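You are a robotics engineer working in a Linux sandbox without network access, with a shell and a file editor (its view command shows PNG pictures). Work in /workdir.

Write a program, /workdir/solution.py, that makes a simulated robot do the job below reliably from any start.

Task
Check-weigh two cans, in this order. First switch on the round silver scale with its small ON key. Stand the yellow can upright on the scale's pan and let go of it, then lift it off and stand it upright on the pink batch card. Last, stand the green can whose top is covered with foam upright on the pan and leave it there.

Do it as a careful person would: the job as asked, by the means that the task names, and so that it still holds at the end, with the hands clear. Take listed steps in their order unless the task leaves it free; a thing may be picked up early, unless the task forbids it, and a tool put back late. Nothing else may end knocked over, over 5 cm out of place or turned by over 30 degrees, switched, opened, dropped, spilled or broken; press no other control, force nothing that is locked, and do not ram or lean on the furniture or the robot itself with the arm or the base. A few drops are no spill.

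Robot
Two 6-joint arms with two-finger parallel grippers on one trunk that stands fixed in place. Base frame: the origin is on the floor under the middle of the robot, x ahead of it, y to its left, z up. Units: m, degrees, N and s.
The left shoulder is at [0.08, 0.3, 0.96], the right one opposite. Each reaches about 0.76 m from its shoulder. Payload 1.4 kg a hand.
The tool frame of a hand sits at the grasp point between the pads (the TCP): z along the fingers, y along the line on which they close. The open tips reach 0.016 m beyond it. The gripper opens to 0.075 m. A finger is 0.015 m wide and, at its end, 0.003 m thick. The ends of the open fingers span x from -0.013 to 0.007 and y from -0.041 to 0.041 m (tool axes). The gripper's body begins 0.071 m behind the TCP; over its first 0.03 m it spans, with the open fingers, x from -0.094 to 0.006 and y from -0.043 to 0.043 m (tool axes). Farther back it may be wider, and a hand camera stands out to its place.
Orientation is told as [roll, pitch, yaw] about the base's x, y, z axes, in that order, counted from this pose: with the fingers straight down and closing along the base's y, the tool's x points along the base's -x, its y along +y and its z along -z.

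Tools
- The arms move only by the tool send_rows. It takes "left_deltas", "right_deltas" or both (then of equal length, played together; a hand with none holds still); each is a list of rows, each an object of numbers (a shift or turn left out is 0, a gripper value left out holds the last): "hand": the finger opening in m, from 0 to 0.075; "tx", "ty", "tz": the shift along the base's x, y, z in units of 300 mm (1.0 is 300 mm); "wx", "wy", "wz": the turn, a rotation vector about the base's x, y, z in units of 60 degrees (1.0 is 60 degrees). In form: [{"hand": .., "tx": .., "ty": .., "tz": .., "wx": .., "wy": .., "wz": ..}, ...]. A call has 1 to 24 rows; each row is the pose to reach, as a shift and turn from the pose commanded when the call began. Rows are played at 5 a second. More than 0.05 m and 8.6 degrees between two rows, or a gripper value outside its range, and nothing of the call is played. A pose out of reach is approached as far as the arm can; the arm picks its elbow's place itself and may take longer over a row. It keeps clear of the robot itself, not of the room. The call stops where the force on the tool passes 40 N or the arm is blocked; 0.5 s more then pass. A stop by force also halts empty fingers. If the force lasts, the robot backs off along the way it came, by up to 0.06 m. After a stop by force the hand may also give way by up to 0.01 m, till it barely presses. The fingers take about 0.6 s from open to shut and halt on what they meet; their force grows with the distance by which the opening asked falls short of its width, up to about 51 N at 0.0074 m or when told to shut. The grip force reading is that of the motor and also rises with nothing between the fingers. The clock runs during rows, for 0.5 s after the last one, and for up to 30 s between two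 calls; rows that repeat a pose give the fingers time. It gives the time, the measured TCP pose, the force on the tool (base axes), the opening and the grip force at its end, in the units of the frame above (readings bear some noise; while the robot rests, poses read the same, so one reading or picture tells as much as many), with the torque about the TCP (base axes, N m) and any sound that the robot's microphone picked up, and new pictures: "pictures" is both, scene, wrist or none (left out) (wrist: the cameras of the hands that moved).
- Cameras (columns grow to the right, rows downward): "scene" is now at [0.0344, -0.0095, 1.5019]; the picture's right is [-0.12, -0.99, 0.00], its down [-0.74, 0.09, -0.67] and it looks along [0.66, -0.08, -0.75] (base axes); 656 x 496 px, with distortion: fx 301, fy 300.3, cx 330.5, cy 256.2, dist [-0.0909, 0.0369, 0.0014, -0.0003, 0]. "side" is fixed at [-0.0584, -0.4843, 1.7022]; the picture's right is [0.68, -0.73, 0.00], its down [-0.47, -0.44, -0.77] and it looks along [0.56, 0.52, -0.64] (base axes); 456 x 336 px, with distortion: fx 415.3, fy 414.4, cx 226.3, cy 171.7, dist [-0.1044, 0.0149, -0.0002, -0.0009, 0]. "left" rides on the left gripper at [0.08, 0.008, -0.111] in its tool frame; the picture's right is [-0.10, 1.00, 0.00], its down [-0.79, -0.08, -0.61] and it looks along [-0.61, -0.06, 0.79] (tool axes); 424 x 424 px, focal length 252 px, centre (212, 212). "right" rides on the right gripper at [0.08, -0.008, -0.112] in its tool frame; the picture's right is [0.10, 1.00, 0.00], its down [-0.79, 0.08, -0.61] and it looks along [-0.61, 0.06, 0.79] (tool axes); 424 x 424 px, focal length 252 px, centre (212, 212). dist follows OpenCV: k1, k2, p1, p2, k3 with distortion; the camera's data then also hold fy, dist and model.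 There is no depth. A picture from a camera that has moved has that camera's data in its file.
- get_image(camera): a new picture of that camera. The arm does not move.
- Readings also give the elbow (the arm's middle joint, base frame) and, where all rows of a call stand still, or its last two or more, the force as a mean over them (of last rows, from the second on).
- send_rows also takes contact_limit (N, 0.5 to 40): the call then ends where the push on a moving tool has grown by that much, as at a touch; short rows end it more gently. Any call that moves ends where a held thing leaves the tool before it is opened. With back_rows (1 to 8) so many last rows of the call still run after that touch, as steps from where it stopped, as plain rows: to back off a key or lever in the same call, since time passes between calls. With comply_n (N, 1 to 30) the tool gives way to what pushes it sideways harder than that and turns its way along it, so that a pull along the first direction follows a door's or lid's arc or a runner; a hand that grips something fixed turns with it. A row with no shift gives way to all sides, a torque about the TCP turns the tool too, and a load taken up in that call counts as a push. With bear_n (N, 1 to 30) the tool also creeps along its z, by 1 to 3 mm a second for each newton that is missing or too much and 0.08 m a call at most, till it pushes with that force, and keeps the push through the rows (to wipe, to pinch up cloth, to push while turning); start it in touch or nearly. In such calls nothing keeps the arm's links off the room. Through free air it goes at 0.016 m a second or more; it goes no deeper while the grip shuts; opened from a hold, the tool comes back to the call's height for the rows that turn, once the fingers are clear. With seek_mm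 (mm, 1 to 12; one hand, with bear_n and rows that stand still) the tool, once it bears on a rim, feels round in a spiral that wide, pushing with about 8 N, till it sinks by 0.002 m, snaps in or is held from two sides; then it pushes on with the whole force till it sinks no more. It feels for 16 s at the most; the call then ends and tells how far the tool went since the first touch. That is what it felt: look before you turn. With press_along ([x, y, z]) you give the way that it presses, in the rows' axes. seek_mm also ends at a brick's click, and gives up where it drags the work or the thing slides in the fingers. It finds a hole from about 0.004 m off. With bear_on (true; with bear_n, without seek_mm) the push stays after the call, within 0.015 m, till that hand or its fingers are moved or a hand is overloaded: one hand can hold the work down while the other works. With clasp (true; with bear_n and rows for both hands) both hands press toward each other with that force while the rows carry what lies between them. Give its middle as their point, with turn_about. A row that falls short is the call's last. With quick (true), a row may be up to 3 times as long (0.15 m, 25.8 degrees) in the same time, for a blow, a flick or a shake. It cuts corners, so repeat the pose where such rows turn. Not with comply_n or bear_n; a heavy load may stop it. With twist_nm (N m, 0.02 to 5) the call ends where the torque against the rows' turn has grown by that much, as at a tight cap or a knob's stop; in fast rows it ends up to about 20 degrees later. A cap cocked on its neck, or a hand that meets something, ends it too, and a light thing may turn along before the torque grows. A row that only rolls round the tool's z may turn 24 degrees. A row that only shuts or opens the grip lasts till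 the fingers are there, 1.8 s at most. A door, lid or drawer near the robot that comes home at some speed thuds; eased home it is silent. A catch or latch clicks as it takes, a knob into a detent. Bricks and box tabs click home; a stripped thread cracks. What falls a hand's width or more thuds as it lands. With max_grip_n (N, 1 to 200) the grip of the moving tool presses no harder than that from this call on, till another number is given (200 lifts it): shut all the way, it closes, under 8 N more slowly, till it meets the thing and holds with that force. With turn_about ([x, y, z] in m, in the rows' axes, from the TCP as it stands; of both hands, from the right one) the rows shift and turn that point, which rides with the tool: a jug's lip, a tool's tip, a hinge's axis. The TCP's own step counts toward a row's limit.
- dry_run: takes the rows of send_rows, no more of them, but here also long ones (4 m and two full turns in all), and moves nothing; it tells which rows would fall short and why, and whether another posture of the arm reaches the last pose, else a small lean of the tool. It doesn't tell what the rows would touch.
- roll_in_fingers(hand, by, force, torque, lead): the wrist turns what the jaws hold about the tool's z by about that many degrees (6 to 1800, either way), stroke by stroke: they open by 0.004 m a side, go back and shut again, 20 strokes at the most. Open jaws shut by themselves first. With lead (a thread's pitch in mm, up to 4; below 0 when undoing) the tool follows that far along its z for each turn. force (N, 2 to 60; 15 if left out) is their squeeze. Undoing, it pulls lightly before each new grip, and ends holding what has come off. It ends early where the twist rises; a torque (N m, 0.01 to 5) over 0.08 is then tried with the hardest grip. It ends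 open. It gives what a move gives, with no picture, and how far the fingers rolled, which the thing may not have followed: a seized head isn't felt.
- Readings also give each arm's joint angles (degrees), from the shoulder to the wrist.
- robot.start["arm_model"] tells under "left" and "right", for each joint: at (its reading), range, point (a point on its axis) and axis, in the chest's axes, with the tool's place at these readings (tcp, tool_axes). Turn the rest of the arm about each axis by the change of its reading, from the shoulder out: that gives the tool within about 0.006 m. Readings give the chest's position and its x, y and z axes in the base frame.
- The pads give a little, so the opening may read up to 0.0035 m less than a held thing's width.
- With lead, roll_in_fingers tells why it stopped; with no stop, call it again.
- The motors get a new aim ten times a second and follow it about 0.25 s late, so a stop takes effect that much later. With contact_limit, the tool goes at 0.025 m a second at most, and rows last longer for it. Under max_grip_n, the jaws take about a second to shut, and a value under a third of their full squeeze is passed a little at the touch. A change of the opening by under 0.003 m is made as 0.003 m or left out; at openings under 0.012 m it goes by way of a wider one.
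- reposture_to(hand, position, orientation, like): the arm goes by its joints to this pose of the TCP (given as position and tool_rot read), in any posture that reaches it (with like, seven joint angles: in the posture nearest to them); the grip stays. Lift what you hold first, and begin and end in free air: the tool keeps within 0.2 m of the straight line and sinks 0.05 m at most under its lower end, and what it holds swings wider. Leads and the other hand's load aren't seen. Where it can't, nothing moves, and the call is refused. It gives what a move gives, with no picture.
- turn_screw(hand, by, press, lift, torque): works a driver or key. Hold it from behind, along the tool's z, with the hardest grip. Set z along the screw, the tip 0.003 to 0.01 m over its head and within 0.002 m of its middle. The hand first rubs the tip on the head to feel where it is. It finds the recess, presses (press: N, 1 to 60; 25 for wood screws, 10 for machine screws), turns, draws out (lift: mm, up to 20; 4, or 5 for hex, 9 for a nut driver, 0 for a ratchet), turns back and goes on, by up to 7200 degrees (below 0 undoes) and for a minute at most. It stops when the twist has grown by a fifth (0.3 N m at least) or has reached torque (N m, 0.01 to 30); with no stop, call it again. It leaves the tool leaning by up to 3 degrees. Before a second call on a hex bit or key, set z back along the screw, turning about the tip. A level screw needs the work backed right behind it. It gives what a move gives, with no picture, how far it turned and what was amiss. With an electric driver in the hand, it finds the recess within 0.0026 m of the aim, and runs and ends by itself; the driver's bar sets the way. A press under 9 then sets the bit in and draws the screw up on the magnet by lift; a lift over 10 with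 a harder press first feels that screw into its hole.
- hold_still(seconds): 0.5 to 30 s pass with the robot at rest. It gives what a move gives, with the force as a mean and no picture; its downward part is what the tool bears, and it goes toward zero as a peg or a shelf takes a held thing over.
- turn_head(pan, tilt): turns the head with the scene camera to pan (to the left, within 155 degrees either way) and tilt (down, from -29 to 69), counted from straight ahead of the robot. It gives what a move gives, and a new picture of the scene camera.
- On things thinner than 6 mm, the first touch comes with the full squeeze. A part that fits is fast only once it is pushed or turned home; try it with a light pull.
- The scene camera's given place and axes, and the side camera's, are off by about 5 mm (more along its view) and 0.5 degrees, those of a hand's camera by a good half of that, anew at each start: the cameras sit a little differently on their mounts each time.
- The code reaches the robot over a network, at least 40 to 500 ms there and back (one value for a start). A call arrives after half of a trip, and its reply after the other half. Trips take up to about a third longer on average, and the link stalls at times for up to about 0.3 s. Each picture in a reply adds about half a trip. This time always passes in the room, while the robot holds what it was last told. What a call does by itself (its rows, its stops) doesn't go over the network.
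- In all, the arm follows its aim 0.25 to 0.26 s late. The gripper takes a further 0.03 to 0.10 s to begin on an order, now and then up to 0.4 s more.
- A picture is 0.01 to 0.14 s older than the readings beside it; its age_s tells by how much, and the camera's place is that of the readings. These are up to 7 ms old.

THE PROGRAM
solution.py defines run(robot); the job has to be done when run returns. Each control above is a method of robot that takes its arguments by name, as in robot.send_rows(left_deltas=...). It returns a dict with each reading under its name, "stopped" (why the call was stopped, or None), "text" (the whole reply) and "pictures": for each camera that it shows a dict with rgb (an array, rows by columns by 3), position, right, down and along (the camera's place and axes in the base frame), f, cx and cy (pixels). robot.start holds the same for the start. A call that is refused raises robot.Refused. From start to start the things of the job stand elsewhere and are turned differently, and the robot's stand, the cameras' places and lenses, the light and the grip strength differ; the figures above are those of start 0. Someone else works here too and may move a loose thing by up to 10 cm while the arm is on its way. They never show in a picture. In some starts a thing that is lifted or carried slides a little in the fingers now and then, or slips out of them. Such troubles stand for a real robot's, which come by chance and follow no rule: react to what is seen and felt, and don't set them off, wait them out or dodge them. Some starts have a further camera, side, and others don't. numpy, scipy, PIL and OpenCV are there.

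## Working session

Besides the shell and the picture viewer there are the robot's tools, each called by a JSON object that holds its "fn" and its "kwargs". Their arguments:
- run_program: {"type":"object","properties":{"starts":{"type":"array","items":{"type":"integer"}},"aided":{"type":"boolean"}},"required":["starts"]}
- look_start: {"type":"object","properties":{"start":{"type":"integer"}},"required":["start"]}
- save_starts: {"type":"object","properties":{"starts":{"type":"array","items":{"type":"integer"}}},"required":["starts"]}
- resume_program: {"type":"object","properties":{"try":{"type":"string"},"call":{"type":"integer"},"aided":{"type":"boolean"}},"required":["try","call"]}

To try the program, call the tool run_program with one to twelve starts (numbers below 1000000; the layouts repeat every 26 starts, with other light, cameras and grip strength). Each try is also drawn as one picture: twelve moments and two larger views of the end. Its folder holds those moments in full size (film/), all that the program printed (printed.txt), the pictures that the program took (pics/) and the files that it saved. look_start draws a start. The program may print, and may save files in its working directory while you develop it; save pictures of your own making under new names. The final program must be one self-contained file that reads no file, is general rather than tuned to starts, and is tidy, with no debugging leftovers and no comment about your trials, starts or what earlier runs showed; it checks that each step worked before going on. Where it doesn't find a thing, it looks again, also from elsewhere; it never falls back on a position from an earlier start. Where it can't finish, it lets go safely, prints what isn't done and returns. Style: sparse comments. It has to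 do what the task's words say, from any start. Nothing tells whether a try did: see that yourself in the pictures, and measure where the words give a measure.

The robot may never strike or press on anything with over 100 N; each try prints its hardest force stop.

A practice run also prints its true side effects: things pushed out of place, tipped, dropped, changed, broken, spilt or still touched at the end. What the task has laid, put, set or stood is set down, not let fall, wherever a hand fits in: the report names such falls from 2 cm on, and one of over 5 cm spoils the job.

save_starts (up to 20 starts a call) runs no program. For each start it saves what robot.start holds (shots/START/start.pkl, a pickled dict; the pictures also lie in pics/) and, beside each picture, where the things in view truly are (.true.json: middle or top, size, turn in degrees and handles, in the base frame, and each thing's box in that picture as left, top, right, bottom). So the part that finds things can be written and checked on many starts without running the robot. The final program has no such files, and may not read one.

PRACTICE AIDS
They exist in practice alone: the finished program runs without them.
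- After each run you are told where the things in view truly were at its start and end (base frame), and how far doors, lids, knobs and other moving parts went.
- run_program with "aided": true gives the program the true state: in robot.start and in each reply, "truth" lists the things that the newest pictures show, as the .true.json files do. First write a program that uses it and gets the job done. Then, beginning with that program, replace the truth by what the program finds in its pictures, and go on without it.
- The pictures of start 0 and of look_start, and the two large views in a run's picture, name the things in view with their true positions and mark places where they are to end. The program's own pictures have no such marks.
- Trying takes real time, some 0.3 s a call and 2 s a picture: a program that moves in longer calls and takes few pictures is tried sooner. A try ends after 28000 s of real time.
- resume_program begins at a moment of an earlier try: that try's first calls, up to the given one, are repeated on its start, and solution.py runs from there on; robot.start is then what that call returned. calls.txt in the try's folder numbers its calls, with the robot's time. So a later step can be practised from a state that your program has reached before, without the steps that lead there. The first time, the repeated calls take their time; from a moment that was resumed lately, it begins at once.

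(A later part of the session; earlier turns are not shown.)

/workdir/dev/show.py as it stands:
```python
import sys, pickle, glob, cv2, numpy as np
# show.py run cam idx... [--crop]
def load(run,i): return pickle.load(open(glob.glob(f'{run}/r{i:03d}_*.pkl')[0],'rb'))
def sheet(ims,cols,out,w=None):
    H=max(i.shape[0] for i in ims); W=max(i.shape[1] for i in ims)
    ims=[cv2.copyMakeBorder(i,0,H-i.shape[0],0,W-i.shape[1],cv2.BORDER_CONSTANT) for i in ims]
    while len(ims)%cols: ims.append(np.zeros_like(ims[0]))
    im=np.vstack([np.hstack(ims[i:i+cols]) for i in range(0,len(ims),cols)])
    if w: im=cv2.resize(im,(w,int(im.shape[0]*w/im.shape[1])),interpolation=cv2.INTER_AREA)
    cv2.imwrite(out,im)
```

{"fn": "run_program", "kwargs": {"starts": [2,3,10,19,20], "aided": true}}

```text
start 2: the program ran to its end; ended at 69 s after 44 calls; force stops 0; side effects: none; picture: runs/006_start2/film.png
truly, at the start (base frame, m): pilsner can middle [0.504, 0.125, 0.978], turned 20.0 degrees; scale pan top [0.652, -0.063, 0.934], turned -90.0 degrees; batch card middle [0.645, 0.165, 0.901], turned -87.0 degrees; foamy dark ale can middle [0.486, 0.336, 0.978], turned 162.0 degrees; can tab middle [0.5, 0.135, 1.054], turned to -0.0 degrees (shut 0.0, open 85.0); can tab middle [0.491, -0.477, 1.054], turned to -0.0 degrees (shut 0.0, open 85.0); dark ale can middle [0.5, -0.473, 0.979], turned 172.0 degrees; dark ale can middle [0.501, -0.406, 0.979], turned -74.0 degrees; near outfeed clamp knob middle [0.402, -0.69, 1.007], turned to 0.0 degrees (shut 0.0, open 180.0); dark ale can middle [0.501, -0.539, 0.979], turned -98.0 degrees; can tab middle [0.508, -0.398, 1.054], turned to -0.0 degrees (shut 0.0, open 85.0); can tab middle [0.508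, -0.547, 1.054], turned to -0.0 degrees (shut 0.0, open 85.0); can tab middle [0.49, -0.332, 1.054], turned to -0.0 degrees (shut 0.0, open 85.0); can tab middle [0.504, -0.595, 1.054], turned to -0.0 degrees (shut 0.0, open 85.0); dark ale can middle [0.5, -0.329, 0.979], turned 26.0 degrees; dark ale can middle [0.501, -0.606, 0.979], turned -132.0 degrees
truly, at the end (base frame, m): pilsner can middle [0.504, 0.125, 0.978], turned 20.0 degrees; scale pan top [0.652, -0.063, 0.934], turned -90.0 degrees; batch card middle [0.645, 0.165, 0.901], turned -87.0 degrees; foamy dark ale can middle [0.486, 0.336, 0.978], turned 162.0 degrees; can tab middle [0.491, -0.477, 1.054], turned to -0.0 degrees (shut 0.0, open 85.0); can tab middle [0.508, -0.398, 1.054], turned to -0.0 degrees (shut 0.0, open 85.0); can tab middle [0.508, -0.547, 1.054], turned to -0.0 degrees (shut 0.0, open 85.0); can tab middle [0.49, -0.332, 1.054], turned to -0.0 degrees (shut 0.0, open 85.0); can tab middle [0.504, -0.595, 1.054], turned to -0.0 degrees (shut 0.0, open 85.0); near outfeed clamp knob middle [0.402, -0.69, 1.007], turned to 0.0 degrees (shut 0.0, open 180.0); dark ale can middle [0.5, -0.473, 0.979], turned 172.0 degrees; dark ale can middle [0.501, -0.406, 0.979], turned -74.0 degrees; dark ale can middle [0.501, -0.539, 0.979], turned -98.0 degrees; can tab middle [0.49, -0.256, 1.054], turned to -0.0 degrees (shut 0.0, open 85.0); dark ale can middle [0.5, -0.329, 0.979], turned 26.0 degrees; dark ale can middle [0.501, -0.606, 0.979], turned -132.0 degrees
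truly, parts that move: can tab turns from 0 (shut) to 85 (open) degrees: -0 at the start, -0 to -0 on the way, -0 at the end; can tab turns from 0 (shut) to 85 (open) degrees: -0 at the start, -0 to -0 on the way, -0 at the end; near outfeed clamp knob turns from 0 (shut) to 180 (open) degrees: 0 at the start, 0 to 0 on the way, 0 at the end; can tab turns from 0 (shut) to 85 (open) degrees: -0 at the start, -0 to -0 on the way, -0 at the end; can tab turns from 0 (shut) to 85 (open) degrees: -0 at the start, -0 to -0 on the way, -0 at the end; can tab turns from 0 (shut) to 85 (open) degrees: -0 at the start, -0 to -0 on the way, -0 at the end; can tab turns from 0 (shut) to 85 (open) degrees: -0 at the start, -0 to -0 on the way, -0 at the end; can tab turns from 0 (shut) to 85 (open) degrees: -0 at the start, -0 to -0 on the way, -0 at the end

start 3: the program ran to its end; ended at 64 s after 42 calls; force stops 0; side effects: none; picture: runs/006_start3/film.png
truly, at the start (base frame, m): pilsner can middle [0.406, -0.145, 0.978], turned 138.0 degrees; scale pan top [0.552, -0.413, 0.934], turned -90.0 degrees; batch card middle [0.563, -0.255, 0.901], turned -4.0 degrees; foamy dark ale can middle [0.589, -0.124, 0.978], turned -123.0 degrees; can tab middle [0.4, -0.467, 1.054], turned to -0.0 degrees (shut 0.0, open 85.0); dark ale can middle [0.392, -0.459, 0.978], turned 125.0 degrees; dark ale can middle [0.386, -0.529, 0.978], turned 5.0 degrees; can tab middle [0.39, -0.606, 1.054], turned to -0.0 degrees (shut 0.0, open 85.0); dark ale can middle [0.398, -0.6, 0.978], turned 38.0 degrees; dark ale can middle [0.4, -0.679, 0.979], turned 26.0 degrees; dark ale can middle [0.401, -0.756, 0.979], turned -74.0 degrees; can tab middle [0.399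, -0.153, 1.054], turned to -0.0 degrees (shut 0.0, open 85.0); digital scale middle [0.566, -0.43, 0.917], turned 41.0 degrees; dark ale can middle [0.4, -0.823, 0.979], turned 172.0 degrees; red stop button middle [0.7, 0.383, 0.967], slid to -0.0 (shut 0.0, open 0.005)
truly, at the end (base frame, m): pilsner can middle [0.406, -0.145, 0.978], turned 138.0 degrees; scale pan top [0.552, -0.413, 0.934], turned -90.0 degrees; batch card middle [0.563, -0.255, 0.901], turned -4.0 degrees; foamy dark ale can middle [0.589, -0.124, 0.978], turned -123.0 degrees; can tab middle [0.378, -0.521, 1.054], turned to -0.0 degrees (shut 0.0, open 85.0); can tab middle [0.4, -0.467, 1.054], turned to -0.0 degrees (shut 0.0, open 85.0); dark ale can middle [0.392, -0.459, 0.978], turned 125.0 degrees; can tab middle [0.39, -0.606, 1.054], turned to -0.0 degrees (shut 0.0, open 85.0); dark ale can middle [0.386, -0.529, 0.978], turned 5.0 degrees; dark ale can middle [0.398, -0.6, 0.978], turned 38.0 degrees; can tab middle [0.39, -0.682, 1.054], turned to -0.0 degrees (shut 0.0, open 85.0); dark ale can middle [0.4, -0.679, 0.979], turned 26.0 degrees; can tab middle [0.408, -0.748, 1.054], turned to -0.0 degrees (shut 0.0, open 85.0); can tab middle [0.399, -0.153, 1.054], turned to -0.0 degrees (shut 0.0, open 85.0); dark ale can middle [0.401, -0.756, 0.979], turned -74.0 degrees; digital scale middle [0.566, -0.43, 0.917], turned 41.0 degrees
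truly, parts that move: can tab turns from 0 (shut) to 85 (open) degrees: -0 at the start, -0 to -0 on the way, -0 at the end; can tab turns from 0 (shut) to 85 (open) degrees: -0 at the start, -0 to -0 on the way, -0 at the end; can tab turns from 0 (shut) to 85 (open) degrees: -0 at the start, -0 to -0 on the way, -0 at the end; red stop button slides from 0 (shut) to 5 (open) mm: -0 at the start, -0 to -0 on the way, -0 at the end; can tab turns from 0 (shut) to 85 (open) degrees: -0 at the start, -0 to -0 on the way, -0 at the end; can tab turns from 0 (shut) to 85 (open) degrees: -0 at the start, -0 to -0 on the way, -0 at the end; can tab turns from 0 (shut) to 85 (open) degrees: -0 at the start, -0 to -0 on the way, -0 at the end; scale power key slides from 0 (shut) to 2 (open) mm: -0 at the start, -0 to -0 on the way, -0 at the end

start 10: the program ran to its end; ended at 81 s after 41 calls; force stops 0; side effects: none; picture: runs/006_start10/film.png
truly, at the start (base frame, m): scale power key middle [0.576, -0.295, 0.924], slid to -0.0 (shut 0.0, open 0.002); pilsner can middle [0.59, 0.11, 0.978], turned 19.0 degrees; scale pan top [0.552, -0.213, 0.934], turned -90.0 degrees; batch card middle [0.573, -0.027, 0.901], turned -22.0 degrees; foamy dark ale can middle [0.44, 0.138, 0.978], turned 2.0 degrees; can tab middle [0.39, -0.482, 1.054], turned to -0.0 degrees (shut 0.0, open 85.0); can tab middle [0.39, -0.406, 1.054], turned to -0.0 degrees (shut 0.0, open 85.0); dark ale can middle [0.4, -0.479, 0.979], turned 26.0 degrees; dark ale can middle [0.398, -0.4, 0.978], turned 38.0 degrees; can tab middle [0.408, -0.548, 1.054], turned to -0.0 degrees (shut 0.0, open 85.0); dark ale can middle [0.401, -0.556, 0.979], turned -74.0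 degrees; can tab middle [0.378, -0.321, 1.054], turned to -0.0 degrees (shut 0.0, open 85.0); dark ale can middle [0.386, -0.329, 0.978], turned 5.0 degrees; can tab middle [0.391, -0.627, 1.054], turned to -0.0 degrees (shut 0.0, open 85.0); dark ale can middle [0.4, -0.623, 0.979], turned 172.0 degrees; can tab middle [0.4, -0.267, 1.054], turned to -0.0 degrees (shut 0.0, open 85.0)
truly, at the end (base frame, m): pilsner can middle [0.59, 0.11, 0.978], turned 19.0 degrees; scale pan top [0.552, -0.213, 0.934], turned -90.0 degrees; batch card middle [0.573, -0.027, 0.901], turned -22.0 degrees; foamy dark ale can middle [0.44, 0.138, 0.978], turned 2.0 degrees; can tab middle [0.39, -0.482, 1.054], turned to -0.0 degrees (shut 0.0, open 85.0); can tab middle [0.39, -0.406, 1.054], turned to -0.0 degrees (shut 0.0, open 85.0); can tab middle [0.408, -0.548, 1.054], turned to -0.0 degrees (shut 0.0, open 85.0); can tab middle [0.378, -0.321, 1.054], turned to -0.0 degrees (shut 0.0, open 85.0); dark ale can middle [0.4, -0.479, 0.979], turned 26.0 degrees; dark ale can middle [0.398, -0.4, 0.978], turned 38.0 degrees; can tab middle [0.391, -0.627, 1.054], turned to -0.0 degrees (shut 0.0, open 85.0); dark ale can middle [0.401, -0.556, 0.979], turned -74.0 degrees; dark ale can middle [0.386, -0.329, 0.978], turned 5.0 degrees; can tab middle [0.4, -0.267, 1.054], turned to -0.0 degrees (shut 0.0, open 85.0); dark ale can middle [0.4, -0.623, 0.979], turned 172.0 degrees; can tab middle [0.408, -0.697, 1.054], turned to -0.0 degrees (shut 0.0, open 85.0)
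truly, parts that move: scale power key slides from 0 (shut) to 2 (open) mm: -0 at the start, -0 to -0 on the way, -0 at the end; can tab turns from 0 (shut) to 85 (open) degrees: -0 at the start, -0 to -0 on the way, -0 at the end; can tab turns from 0 (shut) to 85 (open) degrees: -0 at the start, -0 to -0 on the way, -0 at the end; can tab turns from 0 (shut) to 85 (open) degrees: -0 at the start, -0 to -0 on the way, -0 at the end; can tab turns from 0 (shut) to 85 (open) degrees: -0 at the start, -0 to -0 on the way, -0 at the end; can tab turns from 0 (shut) to 85 (open) degrees: -0 at the start, -0 to -0 on the way, -0 at the end; can tab turns from 0 (shut) to 85 (open) degrees: -0 at the start, -0 to -0 on the way, -0 at the end; scale zero key slides from 0 (shut) to 2 (open) mm: -0 at the start, -0 to -0 on the way, -0 at the end

start 19: the program ran to its end; ended at 71 s after 42 calls; force stops 0; side effects: none; picture: runs/006_start19/film.png
truly, at the start (base frame, m): scale power key middle [0.576, -0.295, 0.924], slid to -0.0 (shut 0.0, open 0.002); pilsner can middle [0.47, -0.015, 0.978], turned 79.0 degrees; scale pan top [0.552, -0.213, 0.934], turned -90.0 degrees; batch card middle [0.583, 0.035, 0.901], turned 74.0 degrees; foamy dark ale can middle [0.395, 0.09, 0.978], turned 84.0 degrees; can tab middle [0.39, -0.482, 1.054], turned to -0.0 degrees (shut 0.0, open 85.0); can tab middle [0.39, -0.406, 1.054], turned to -0.0 degrees (shut 0.0, open 85.0); dark ale can middle [0.4, -0.479, 0.979], turned 26.0 degrees; dark ale can middle [0.398, -0.4, 0.978], turned 38.0 degrees; can tab middle [0.408, -0.548, 1.054], turned to -0.0 degrees (shut 0.0, open 85.0); dark ale can middle [0.401, -0.556, 0.979], turned -74.0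 degrees; can tab middle [0.378, -0.321, 1.054], turned to -0.0 degrees (shut 0.0, open 85.0); dark ale can middle [0.386, -0.329, 0.978], turned 5.0 degrees; can tab middle [0.391, -0.627, 1.054], turned to -0.0 degrees (shut 0.0, open 85.0); dark ale can middle [0.4, -0.623, 0.979], turned 172.0 degrees; can tab middle [0.4, -0.267, 1.054], turned to -0.0 degrees (shut 0.0, open 85.0)
truly, at the end (base frame, m): scale power key middle [0.576, -0.295, 0.924], slid to -0.0 (shut 0.0, open 0.002); pilsner can middle [0.47, -0.015, 0.978], turned 79.0 degrees; scale pan top [0.552, -0.213, 0.934], turned -90.0 degrees; batch card middle [0.583, 0.035, 0.901], turned 74.0 degrees; foamy dark ale can middle [0.395, 0.09, 0.978], turned 84.0 degrees; can tab middle [0.39, -0.482, 1.054], turned to -0.0 degrees (shut 0.0, open 85.0); can tab middle [0.39, -0.406, 1.054], turned to -0.0 degrees (shut 0.0, open 85.0); can tab middle [0.408, -0.548, 1.054], turned to -0.0 degrees (shut 0.0, open 85.0); can tab middle [0.378, -0.321, 1.054], turned to -0.0 degrees (shut 0.0, open 85.0); dark ale can middle [0.4, -0.479, 0.979], turned 26.0 degrees; can tab middle [0.391, -0.627, 1.054], turned to -0.0 degrees (shut 0.0, open 85.0); dark ale can middle [0.398, -0.4, 0.978], turned 38.0 degrees; dark ale can middle [0.401, -0.556, 0.979], turned -74.0 degrees; dark ale can middle [0.386, -0.329, 0.978], turned 5.0 degrees; can tab middle [0.4, -0.267, 1.054], turned to -0.0 degrees (shut 0.0, open 85.0); dark ale can middle [0.4, -0.623, 0.979], turned 172.0 degrees
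truly, parts that move: scale power key slides from 0 (shut) to 2 (open) mm: -0 at the start, -0 to -0 on the way, -0 at the end; can tab turns from 0 (shut) to 85 (open) degrees: -0 at the start, -0 to -0 on the way, -0 at the end; can tab turns from 0 (shut) to 85 (open) degrees: -0 at the start, -0 to -0 on the way, -0 at the end; can tab turns from 0 (shut) to 85 (open) degrees: -0 at the start, -0 to -0 on the way, -0 at the end; can tab turns from 0 (shut) to 85 (open) degrees: -0 at the start, -0 to -0 on the way, -0 at the end; can tab turns from 0 (shut) to 85 (open) degrees: -0 at the start, -0 to -0 on the way, -0 at the end; can tab turns from 0 (shut) to 85 (open) degrees: -0 at the start, -0 to -0 on the way, -0 at the end; scale zero key slides from 0 (shut) to 2 (open) mm: -0 at the start, -0 to -0 on the way, -0 at the end

start 20: the program ran to its end; ended at 68 s after 42 calls; force stops 0; side effects: none; picture: runs/006_start20/film.png
truly, at the start (base frame, m): scale power key middle [0.676, -0.195, 0.924], slid to -0.0 (shut 0.0, open 0.002); pilsner can middle [0.672, 0.188, 0.978], turned -118.0 degrees; scale pan top [0.652, -0.113, 0.934], turned -90.0 degrees; batch card middle [0.697, 0.06, 0.901], turned 0.0 degrees; foamy dark ale can middle [0.505, 0.321, 0.978], turned 156.0 degrees; dark ale can middle [0.486, -0.229, 0.978], turned 5.0 degrees; dark ale can middle [0.498, -0.3, 0.978], turned 38.0 degrees; dark ale can middle [0.492, -0.159, 0.978], turned 125.0 degrees; can tab middle [0.478, -0.221, 1.054], turned to -0.0 degrees (shut 0.0, open 85.0); dark ale can middle [0.5, -0.379, 0.979], turned 26.0 degrees; can tab middle [0.49, -0.306, 1.054], turned to -0.0 degrees (shut 0.0, open 85.0); can tab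 middle [0.5, -0.167, 1.054], turned to -0.0 degrees (shut 0.0, open 85.0); can tab middle [0.49, -0.382, 1.054], turned to -0.0 degrees (shut 0.0, open 85.0); dark ale can middle [0.501, -0.456, 0.979], turned -74.0 degrees; can tab middle [0.508, -0.448, 1.054], turned to -0.0 degrees (shut 0.0, open 85.0); dark ale can middle [0.5, -0.523, 0.979], turned 172.0 degrees
truly, at the end (base frame, m): scale power key middle [0.676, -0.195, 0.924], slid to -0.0 (shut 0.0, open 0.002); pilsner can middle [0.672, 0.188, 0.978], turned -118.0 degrees; scale pan top [0.652, -0.113, 0.934], turned -90.0 degrees; batch card middle [0.697, 0.06, 0.901], turned 0.0 degrees; foamy dark ale can middle [0.505, 0.321, 0.978], turned 156.0 degrees; can tab middle [0.491, -0.527, 1.054], turned to -0.0 degrees (shut 0.0, open 85.0); can tab middle [0.49, -0.382, 1.054], turned to -0.0 degrees (shut 0.0, open 85.0); can tab middle [0.508, -0.448, 1.054], turned to -0.0 degrees (shut 0.0, open 85.0); can tab middle [0.49, -0.306, 1.054], turned to -0.0 degrees (shut 0.0, open 85.0); can tab middle [0.508, -0.597, 1.054], turned to -0.0 degrees (shut 0.0, open 85.0); dark ale can middle [0.501, -0.456, 0.979], turned -74.0 degrees; dark ale can middle [0.5, -0.523, 0.979], turned 172.0 degrees; dark ale can middle [0.5, -0.379, 0.979], turned 26.0 degrees; dark ale can middle [0.501, -0.589, 0.979], turned -98.0 degrees; near outfeed clamp knob middle [0.402, -0.74, 1.007], turned to 0.0 degrees (shut 0.0, open 180.0); dark ale can middle [0.498, -0.3, 0.978], turned 38.0 degrees
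truly, parts that move: scale power key slides from 0 (shut) to 2 (open) mm: -0 at the start, -0 to -0 on the way, -0 at the end; can tab turns from 0 (shut) to 85 (open) degrees: -0 at the start, -0 to -0 on the way, -0 at the end; can tab turns from 0 (shut) to 85 (open) degrees: -0 at the start, -0 to -0 on the way, -0 at the end; can tab turns from 0 (shut) to 85 (open) degrees: -0 at the start, -0 to -0 on the way, -0 at the end; can tab turns from 0 (shut) to 85 (open) degrees: -0 at the start, -0 to -0 on the way, -0 at the end; can tab turns from 0 (shut) to 85 (open) degrees: -0 at the start, -0 to -0 on the way, -0 at the end; can tab turns from 0 (shut) to 85 (open) degrees: -0 at the start, -0 to -0 on the way, -0 at the end; can tab turns from 0 (shut) to 85 (open) degrees: -0 at the start, -0 to -0 on the way, -0 at the end
```

```bash
cd /workdir/dev; cat >> show.py <<'E'
def shots(pattern,runs=('004_start5','005_start22','006_start2','006_start3','006_start10','006_start19','006_start20')):
    for r in runs:
        for f in sorted(glob.glob(f'/workdir/runs/{r}/r*_{pattern}.pkl')): yield r,f,pickle.load(open(f,'rb'))
def pic(d): return next(iter(d['pictures'].values()))
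E
python3 - <<'E'
from show import *
ims=[]
S=list(shots('key'))
for k in (0,2):
  for r,f,d in S[k::3]: ims.append(pic(d)['rgb'][20:330,90:370,::-1].copy())
for n in ('pre_Y*','pre_F*'):
  for r,f,d in list(shots(n))[1::2]: ims.append(pic(d)['rgb'][0:310,72:352,::-1].copy())
sheet(ims,7,'t.png')
E
```

```text
(no output)
```

View /workdir/dev/t.png

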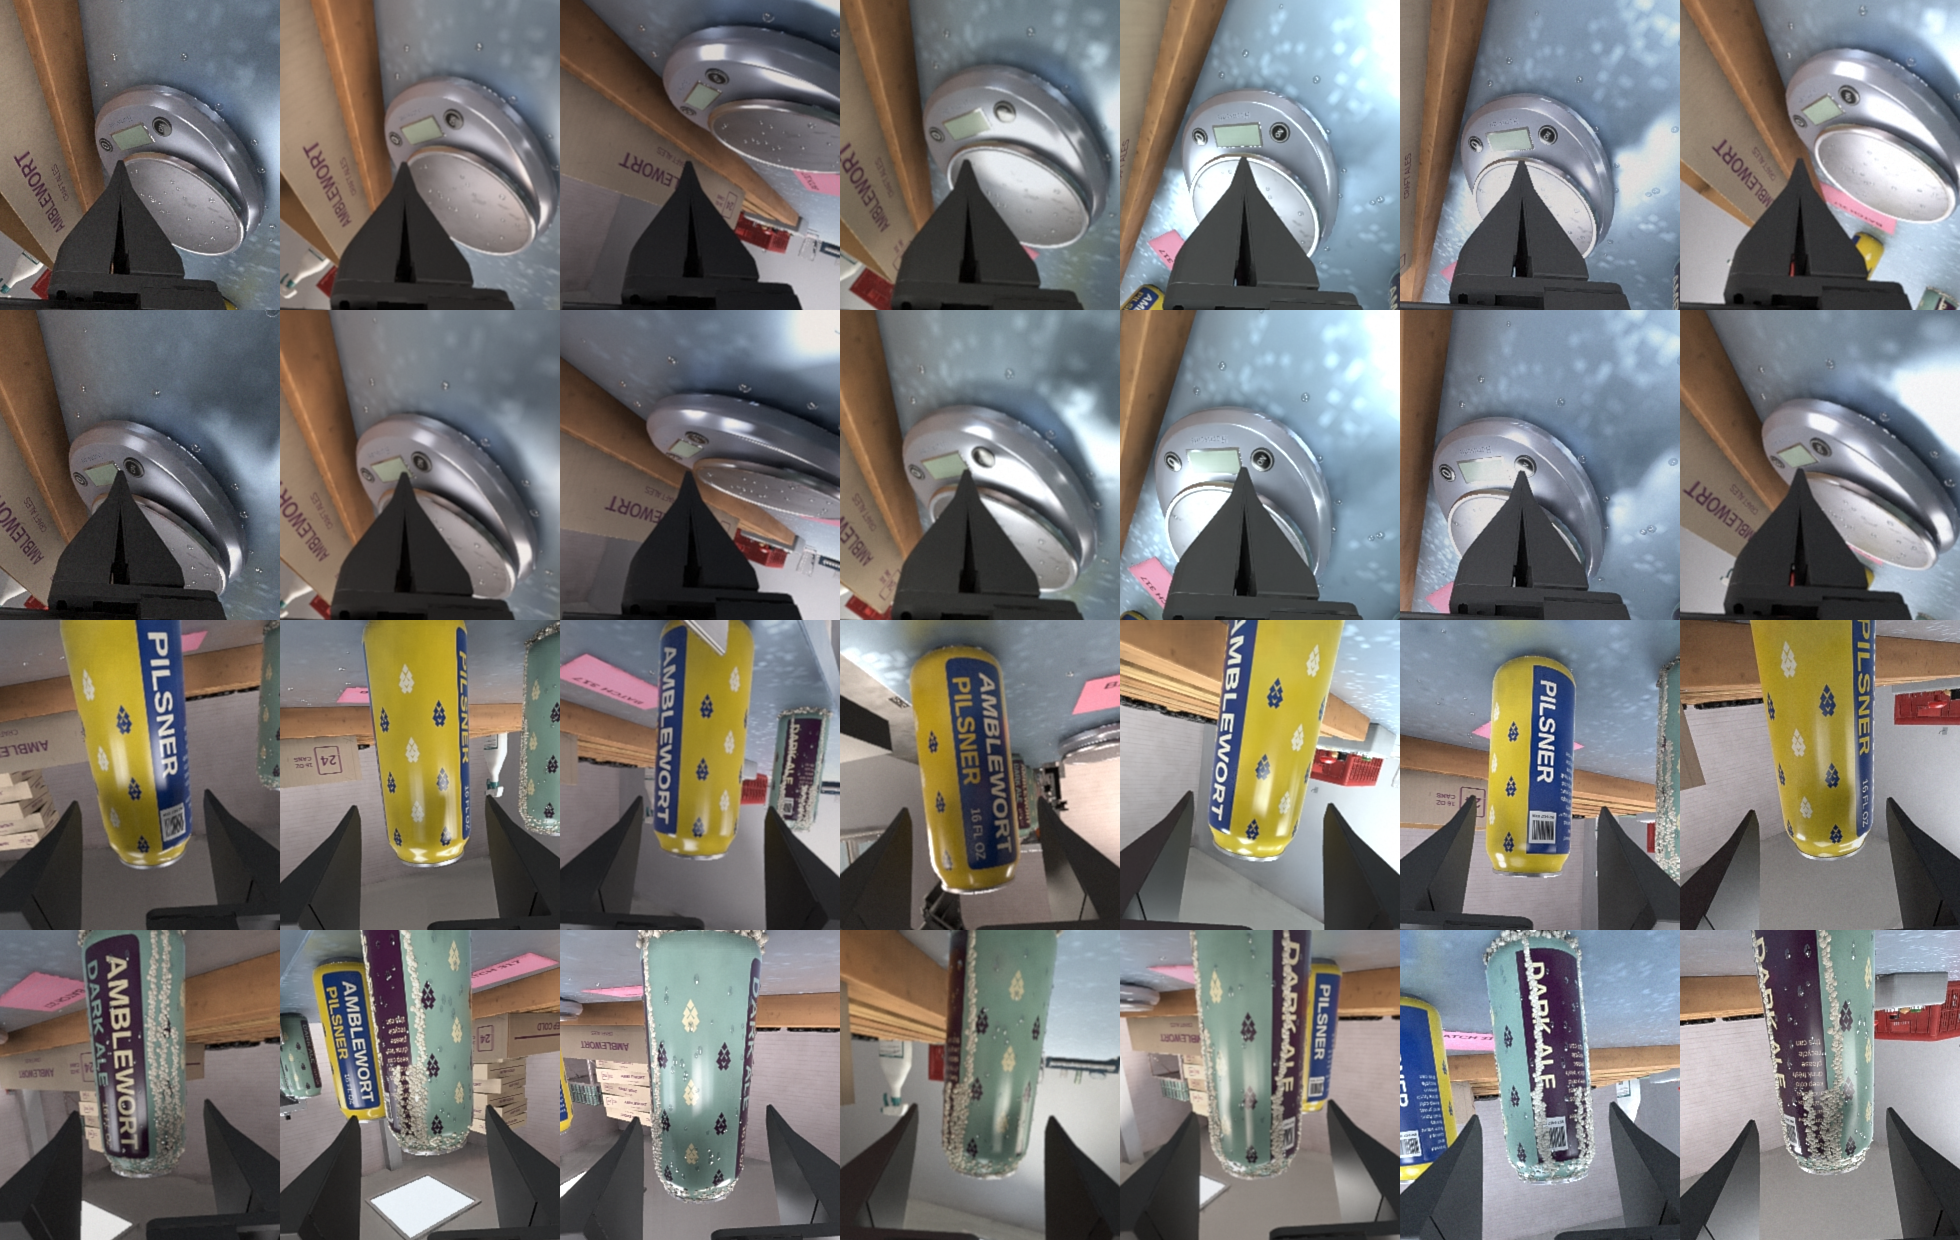

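```bash
cd /workdir && ls && cat src/a_head.py src/b_kin.py
```

```text
dev
pics
runs
shots
solution.py
src
start0
"""Check-weigh two cans: switch the scale on, weigh the yellow can and stand it on the
batch card, then leave the foam-topped green can on the pan.

The head camera finds the things; the hand cameras guide the last centimetres.
A hand pose is (x, y, z, heading, tilt from straight down, roll), in metres and degrees.
"""
import cv2
import numpy as np
from scipy import ndimage, optimize
from scipy.spatial.transform import Rotation

UP = np.array([0.0, 0.0, 1.0])
SIDE = {"left": 1, "right": -1}

TABLE = 0.900
CAN_RADIUS, CAN_HEIGHT, LID_RADIUS = 0.033, 0.157, 0.027
CARD_SIZE = np.array([0.127, 0.076])
PAN_TOP, FACE_TOP = TABLE + 0.034, TABLE + 0.025
OPEN = 0.075


class Failed(Exception):
    """A step could not be done."""


def unit(degrees):
    a = np.radians(degrees)
    return np.stack([np.cos(a), np.sin(a), 0 * a], -1)


def dot(a, b):
    return (a * b).sum(-1)


# ---------------------------------------------------------------- arm geometry

UPPER_ARM, FOREARM, WRIST_LINK = 0.264, np.hypot(0.245, 0.06), 0.074
FOREARM_BEND = np.arctan2(0.06, 0.245)
WRIST_IN_TOOL = np.array([-0.044, 0.0, -0.1663])
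JOINT_LOW = np.array([-140, -88, 2, -88, -88, -118])
JOINT_HIGH = np.array([140, 118, 175, 88, 88, 118])


def shoulder(hand):
    return np.array([0.06, 0.3 * SIDE[hand], 0.96])


def axes_of(pose):
    """The tool's axes, as columns."""
    ahead, across = unit(pose[..., 3]), unit(pose[..., 3] + 90)
    tilt, roll = np.radians(pose[..., 4:5]), np.radians(pose[..., 5:6])
    z = np.sin(tilt) * ahead - np.cos(tilt) * UP
    x = np.cross(across, z)
    return np.stack([np.cos(roll) * x + np.sin(roll) * across,
                     np.cos(roll) * across - np.sin(roll) * x, z], -1)


def pose_of(position, axes):
    _, y, z = axes.T
    steep = z[2] < -0.98
    heading = np.degrees(np.arctan2(-y[0], y[1]) if steep else np.arctan2(z[1], z[0]))
    pose = np.r_[position, heading, np.degrees(np.arctan2(z @ unit(heading), -z[2])), 0.0]
    level = axes_of(pose)
    pose[5] = np.degrees(np.arctan2(-y @ level[:, 0], y @ level[:, 1]))
    return pose


def posture(hand, position, axes):
    """Joint angles, spare reach, and balls (centres, radii) that cover the arm's links."""
    wrist = position + axes @ WRIST_IN_TOOL
    offset = wrist - shoulder(hand)
    yaw = np.degrees(np.arctan2(offset[..., 1], offset[..., 0]))
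    out, across = unit(yaw), unit(yaw + 90)

    def along(angle):
        return np.sin(angle)[..., None] * out + np.cos(angle)[..., None] * UP

    pitch = np.arctan2(dot(axes[..., 2], out), axes[..., 2, 2]) % (2 * np.pi)
    back = along(pitch - np.pi / 2)
    cuff = wrist - WRIST_LINK * along(pitch)
    root = shoulder(hand) + 0.02 * out
    r, h = dot(cuff - root, out), (cuff - root)[..., 2]
    cosine = (r * r + h * h - UPPER_ARM ** 2 - FOREARM ** 2) / (2 * UPPER_ARM * FOREARM)
    bend = np.arccos(np.clip(cosine, -1, 1))
    lean = np.arctan2(r, h) - np.arctan2(FOREARM * np.sin(bend), UPPER_ARM + FOREARM * np.cos(bend))
    fore = lean + bend + FOREARM_BEND
    angles = np.degrees(np.stack([
        np.radians(yaw), lean, bend + FOREARM_BEND, pitch - fore,
        np.arcsin(np.clip(dot(axes[..., 2], across), -1, 1)),
        np.arctan2(dot(axes[..., 1], back), -dot(axes[..., 0], back))], -1))
    elbow = root + UPPER_ARM * along(lean)
    crook = elbow + 0.05 * along(fore - np.pi / 2)
    links = [wrist + 0.07 * back, (wrist + cuff) / 2, cuff, 0.75 * cuff + 0.25 * crook,
             (cuff + crook) / 2, 0.25 * cuff + 0.75 * crook, elbow, 0.75 * elbow + 0.25 * root]
    radii = [0.038, 0.036, 0.04, 0.038, 0.04, 0.044, 0.048, 0.04]
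    return angles, UPPER_ARM + FOREARM - np.hypot(r, h), np.stack(links, -2), radii


def hand_balls(opening):
    """Balls (x, y, z, radius) in the tool frame; the first four cover the fingers' ends."""
    w = opening / 2
    pairs = [(-0.003, w + 0.002, 0.007, 0.010), (-0.006, w + 0.005, -0.015, 0.013),
             (-0.010, w + 0.009, -0.040, 0.017), (-0.010, w + 0.012, -0.066, 0.019),
             (-0.045, w + 0.008, -0.064, 0.022), (-0.077, w + 0.010, -0.074, 0.020),
             (-0.012, 0.026, -0.087, 0.022), (-0.045, 0.026, -0.087, 0.022),
             (-0.076, 0.026, -0.087, 0.022)]
    singles = [(-0.044, 0, -0.115, 0.032), (-0.044, 0, -0.14, 0.032), (-0.044, 0, -0.166, 0.034),
               (0.005, 0, -0.125, 0.011), (0.03, 0, -0.123, 0.011), (0.055, 0, -0.12, 0.011),
               (0.086, 0, -0.119, 0.021)]
    return np.array([(x, s * y, z, r) for x, y, z, r in pairs for s in (-1, 1)] + singles)


def gaps(centres, radii, posts):
    """Least distance from the balls to upright cylinders (x, y, radius, top)."""
    posts = np.asarray(posts, np.float32)
    c = centres.astype(np.float32)[..., None, :]
    aside = np.hypot(c[..., 0] - posts[:, 0], c[..., 1] - posts[:, 1]) - posts[:, 2]
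    above = c[..., 2] - posts[:, 3]
    gap = np.hypot(aside.clip(0), above.clip(0)) + np.maximum(aside, above).clip(None, 0)
    return (gap.min(-1) - radii).min(-1)


def slack(hand, poses, posts, opening=OPEN, skip=0):
    """How much the arm has to spare at these poses, in room, reach and joint range (m)."""
    axes = axes_of(poses)
    angles, reach, links, link_radii = posture(hand, poses[..., :3], axes)
    balls = hand_balls(opening)[skip:]
    centres = poses[..., None, :3] + balls[:, :3] @ np.swapaxes(axes, -1, -2)
    centres, radii = np.concatenate([centres, links], -2), np.r_[balls[:, 3], link_radii]
    room = np.minimum(gaps(centres, radii, posts), (centres[..., 2] - radii).min(-1) - TABLE + 0.008)
    joints = np.minimum(angles - JOINT_LOW, JOINT_HIGH - angles).min(-1)
    return np.minimum(room, np.minimum(reach + 0.008, 0.005 * joints))
```

```bash
cd /workdir && cat src/c_plan.py src/d_arm.py dev/dbg.py dev/e2.py
```

```text
# ---------------------------------------------------------------- paths

ROOMY = 0.04
PER_DEGREE = np.array([1, 1, 1, 0.0025, 0.0025, 0.002])


def lengths(path):
    return np.linalg.norm(np.diff(path, axis=-2) * PER_DEGREE, axis=-1)


def subdivide(corners, parts):
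    t = np.arange(parts)[:, None] / parts
    legs = corners[..., :-1, None, :] * (1 - t) + corners[..., 1:, None, :] * t
    return np.concatenate([legs.reshape(*corners.shape[:-2], -1, 6), corners[..., -1:, :]], -2)


def route(start, goal, spare, spread, toll=None):
    """A short path that keeps spare(poses) large, and its least spare away from its ends."""
    ends = spare(np.array([start, goal]))

    def rate(corners, parts=9):
        paths = subdivide(corners, parts)
        room, steps = spare(paths), lengths(paths)
        tight = ((ROOMY - room).clip(0) / 0.012) ** 3 + (toll(paths) if toll else 0)
        cost = (steps * (1 + (tight[:, 1:] + tight[:, :-1]) / 2)).sum(1)
        return cost + 40 * (min(ends.min(), 0.02) - room.min(1)).clip(0), room.min(1)

    rng = np.random.default_rng(0)
    pool = np.linspace(start, goal, 5)[None]
    cost, least = rate(pool)
    if cost[0] < 1.3 * lengths(pool).sum():
        return pool[0, [0, -1]], least[0]
    for count, scale in [(400, 1), (200, 0.6), (150, 0.4), (150, 0.3), (100, 0.2), (100, 0.15),
                         (100, 0.1), (100, 0.07)]:
        fresh = pool[rng.integers(len(pool), size=count)]
        noise = rng.normal(size=(count, 3, 6)) * rng.integers(2, size=(count, 3, 1))
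        fresh[:, 1:-1] += scale * spread * (0.7 * noise + 0.7 * rng.normal(size=(count, 1, 6)))
        pool, cost = np.concatenate([pool, fresh]), np.r_[cost, rate(fresh)[0]]
        best = np.argsort(cost)[:max(3, int(14 * scale))]
        pool, cost = pool[best], cost[best]
    return pool[0], rate(pool[:1], 30)[1][0]


# ---------------------------------------------------------------- moving an arm

class Arm:
    """One arm: its readings, the pose last commanded, and moves along paths."""

    def __init__(self, robot, hand):
        self.robot, self.hand = robot, hand
        self.mount = np.zeros(3)
        self.read(robot.start)
        self.aim = self.position, self.axes

    def read(self, reply):
        rot = Rotation.from_euler("xyz", reply[self.hand + "_tool_rot"], degrees=True)
        self.position = np.array(reply[self.hand + "_position"])
        self.axes = rot.as_matrix() * [-1, 1, -1]
        self.pose = pose_of(self.position, self.axes)
        self.force = np.array(reply[self.hand + "_force"])
        self.opening = reply[self.hand + "_gripper_width"]
        self.reply = reply

    def send(self, shifts, turns, opening=None, **options):
        """Play shifts and turns from the commanded pose; false if the call ended early."""
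        rows = [dict(zip(("tx", "ty", "tz", "wx", "wy", "wz"), map(float, np.r_[s / 0.3, w / 60])))
                for s, w in zip(shifts, turns)]
        if opening is not None:
            rows = [dict(row, hand=opening) for row in rows]
        reply = self.robot.send_rows(**{self.hand + "_deltas": rows}, **options)
        self.read(reply)
        whole = not reply["stopped"] and "out of reach" not in reply["text"]
        turn = Rotation.from_rotvec(turns[-1], degrees=True).as_matrix()
        self.aim = (self.aim[0] + shifts[-1], turn @ self.aim[1]) if whole else (self.position, self.axes)
        LOG(self, shifts, whole)
        return whole

    def follow(self, corners, speed=0.15, keep_lead=True, **options):
        """Go along the corners. The soft joints need the command to lead the tool a little;
        that lead is either kept or faded out on the way."""
        path = subdivide(np.array([self.pose, *corners]), 40)
        turned = Rotation.from_matrix(axes_of(path))
        steps = np.maximum(np.linalg.norm(np.diff(path[:, :3], axis=0), axis=1),
                           0.25 * (turned[1:] * turned[:-1].inv()).magnitude())
        run = np.r_[0, np.cumsum(steps + 1e-9)]
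        lead = self.aim[0] - self.position
        lead_turn = Rotation.from_matrix(self.aim[1] @ self.axes.T).as_rotvec()
        count = int(np.ceil(run[-1] / (speed / 5) * 1.25))
        for chunk in np.array_split(np.arange(1, count + 1), int(np.ceil(count / 23))):
            t = np.arange(1, len(chunk) + 1) / len(chunk)
            eased = chunk[0] - 1 + len(chunk) * (t - 0.04 * np.sin(2 * np.pi * t))
            done = np.r_[eased, eased[-1]] / count
            poses = np.stack([np.interp(done * run[-1], run, column) for column in path.T], -1)
            share = np.ones((len(done), 1)) if keep_lead else 1 - done[:, None]
            axes = Rotation.from_rotvec(share * lead_turn).as_matrix() @ axes_of(poses)
            turns = Rotation.from_matrix(axes @ self.aim[1].T).as_rotvec(degrees=True)
            if not self.send(poses[:, :3] + share * lead - self.aim[0], turns, **options):
                return False
        return True

    def settle(self, pose, aside=0.002, height=0.004, tries=3):
        """Correct the command until the tool reads at the pose."""
        for _ in range(tries):
            miss = pose[:3] - self.position
            if np.hypot(*miss[:2]) < aside and abs(miss[2]) < height:
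                break
            if not self.follow([self.pose + 0.8 * (pose - self.pose)], 0.06):
                return False
        return True

    def grip(self, opening, rows=2, **options):
        return self.send(np.zeros((rows, 3)), np.zeros((rows, 3)), opening, **options)

    def travel(self, goal, posts):
        """Take the empty hand to the goal, round the posts."""
        path, least = route(self.pose, goal, lambda p: slack(self.hand, p, posts, self.opening),
                            np.array([0.06, 0.06, 0.06, 20, 12, 15]))
        SAY(self.hand, 'travel', goal.round(3), 'least', round(float(least), 3), len(path))
        return self.follow(path[1:], keep_lead=False)


import pickle as _pk, time as _tm
np.set_printoptions(precision=4, suppress=True, linewidth=200)
_N=[0]
def SAY(*a):
    with open('log.txt','a') as f: print(*a,file=f)
def LOG(arm, shifts, whole):
    r=arm.reply
    extra=[l for l in r['text'].split('\n') if not l.startswith(('t:','left_','right_','chest','head pan')) and 'joints allow' not in l]
    SAY(f"   [{r['t']:.1f} {arm.hand[0]} n{len(shifts)}] at",arm.pose[:3].round(4),arm.pose[3:].round(1),'lead',((arm.aim[0]-arm.position)*1000).round(1),'F',arm.force,'w',arm.opening,r[arm.hand+'_finger_force'],'' if whole else 'STOP %s'%r['stopped'],extra or '')
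def KEEP(reply, tag, **more):
    d=dict(reply); d['pictures']={c:dict(p) for c,p in (reply.get('pictures') or {}).items()}; d.update(more)
    _pk.dump(d,open(f'r{_N[0]:03d}_{tag}.pkl','wb')); _N[0]+=1
    return reply
def thing(res,name):
    for t in res['truth']:
        if t['name']==name: return t
PARK={'left':np.array([0.24,0.46,1.15,35,50,0.]),'right':np.array([0.24,-0.46,1.15,-35,50,0.])}
def run(robot):
    arms={h:Arm(robot,h) for h in SIDE}
    for h,a in arms.items():
        a.follow([np.array([min(a.pose[0],0.27),a.pose[1],1.035,0,8,0]),np.array([0.26,PARK[h][1]*.5+a.pose[1]*.5,1.10,PARK[h][3]/2,35,0]),PARK[h]],keep_lead=False)
        KEEP(robot.get_image(camera=h),'park_'+h)
    r=KEEP(robot.turn_head(pan=0,tilt=48),'survey'); SAY(list(r))
    pan=np.array(thing(r,'scale pan')['top'][:2]); key=np.r_[pan+[.024,-.082],.925]
    Y=np.array(thing(r,'pilsner can')['centre'][:2]); F=np.array(thing(r,'foamy dark ale can')['centre'][:2])
    conv=[(*(pan+d),.033,1.057) for d in [(-.16,-.046),(-.166,-.116),(-.154,-.187),(-.152,-.266),(-.152,-.34),(-.152,-.41)]]+[(pan[0]-.205,pan[1]+y,.015,.96) for y in np.arange(-.04,.13,.04)]
    cY,cF=[(*Y,.033,1.057)],[(*F,.033,1.057)]
    posts=conv+[(*pan,.062,.926)]+cY+cF
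    H,Tt,Rr=np.meshgrid(np.arange(0,61,5.),np.arange(25,51,5.),np.arange(-90,-19,10.),indexing='ij')
    P=np.zeros(H.shape+(6,)); P[...,3]=H; P[...,4]=Tt; P[...,5]=Rr; P[...,:3]=key-axes_of(P)[...,2]*0.014; P=P.reshape(-1,6)
    sl=np.minimum(slack('right',P,posts,0,4),slack('right',P+[0,0,.05,0,0,0],posts,0,4))
    p=P[np.argmax(np.minimum(sl,.032)-P[:,4]*1e-4+P[:,5]*-2e-5)]; SAY('key pose',p,sl.max())
    a=arms['right']; a.grip(0.0)
    up=np.array([0,0,1.,0,0,0])
    a.travel(p+.055*up,posts)
    for dz in (.055,.035,.02):
        a.follow([p+dz*up],.06); a.settle(p+dz*up); KEEP(robot.get_image(camera='right'),'key')
    a.follow([p+.055*up]); a.travel(PARK['right'],posts)
    KEEP(robot.get_image(camera='right'),'closed_right')
    a.grip(.04); KEEP(robot.get_image(camera='right'),'half_right')
    a.grip(OPEN); KEEP(robot.get_image(camera='right'),'open_right')
    rng=np.random.default_rng(int(pan[0]*1e3+Y[0]*1e4))
    for name,xy,other in (('Y',Y,cF),('F',F,cY)):
        posts=conv+[(*pan,.092,.934)]+other
        opts=[]
        for h in SIDE:
            b=np.degrees(np.arctan2(*(xy-shoulder(h)[:2])[::-1]))
            for tilt in (50,60,70,80,90):
                for hd in b+np.arange(-50,51,10):
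                    g=np.r_[xy,1.022,hd,tilt,0]; back=np.r_[unit(hd),0,0,0]
                    s=slack(h,np.array([g,g-.04*back,g-.085*back]),posts).min()
                    opts.append((min(s,.025)+rng.uniform(0,.004),h,g))
        s,h,g=max(opts,key=lambda o:o[0]); a=arms[h]; back=np.r_[unit(g[3]),0,0,0]; SAY(name,h,g,s)
        a.travel(g-.085*back,posts+[(*xy,.033,1.057)])
        for d in (.085,.055):
            a.follow([g-d*back],.06); a.settle(g-d*back); KEEP(robot.get_image(camera=h),'pre_'+name+'_'+h)
        KEEP(robot.get_image(camera='scene'),'near_'+name)
        a.follow([g-.085*back]); a.travel(PARK[h],posts+[(*xy,.033,1.057)])
```

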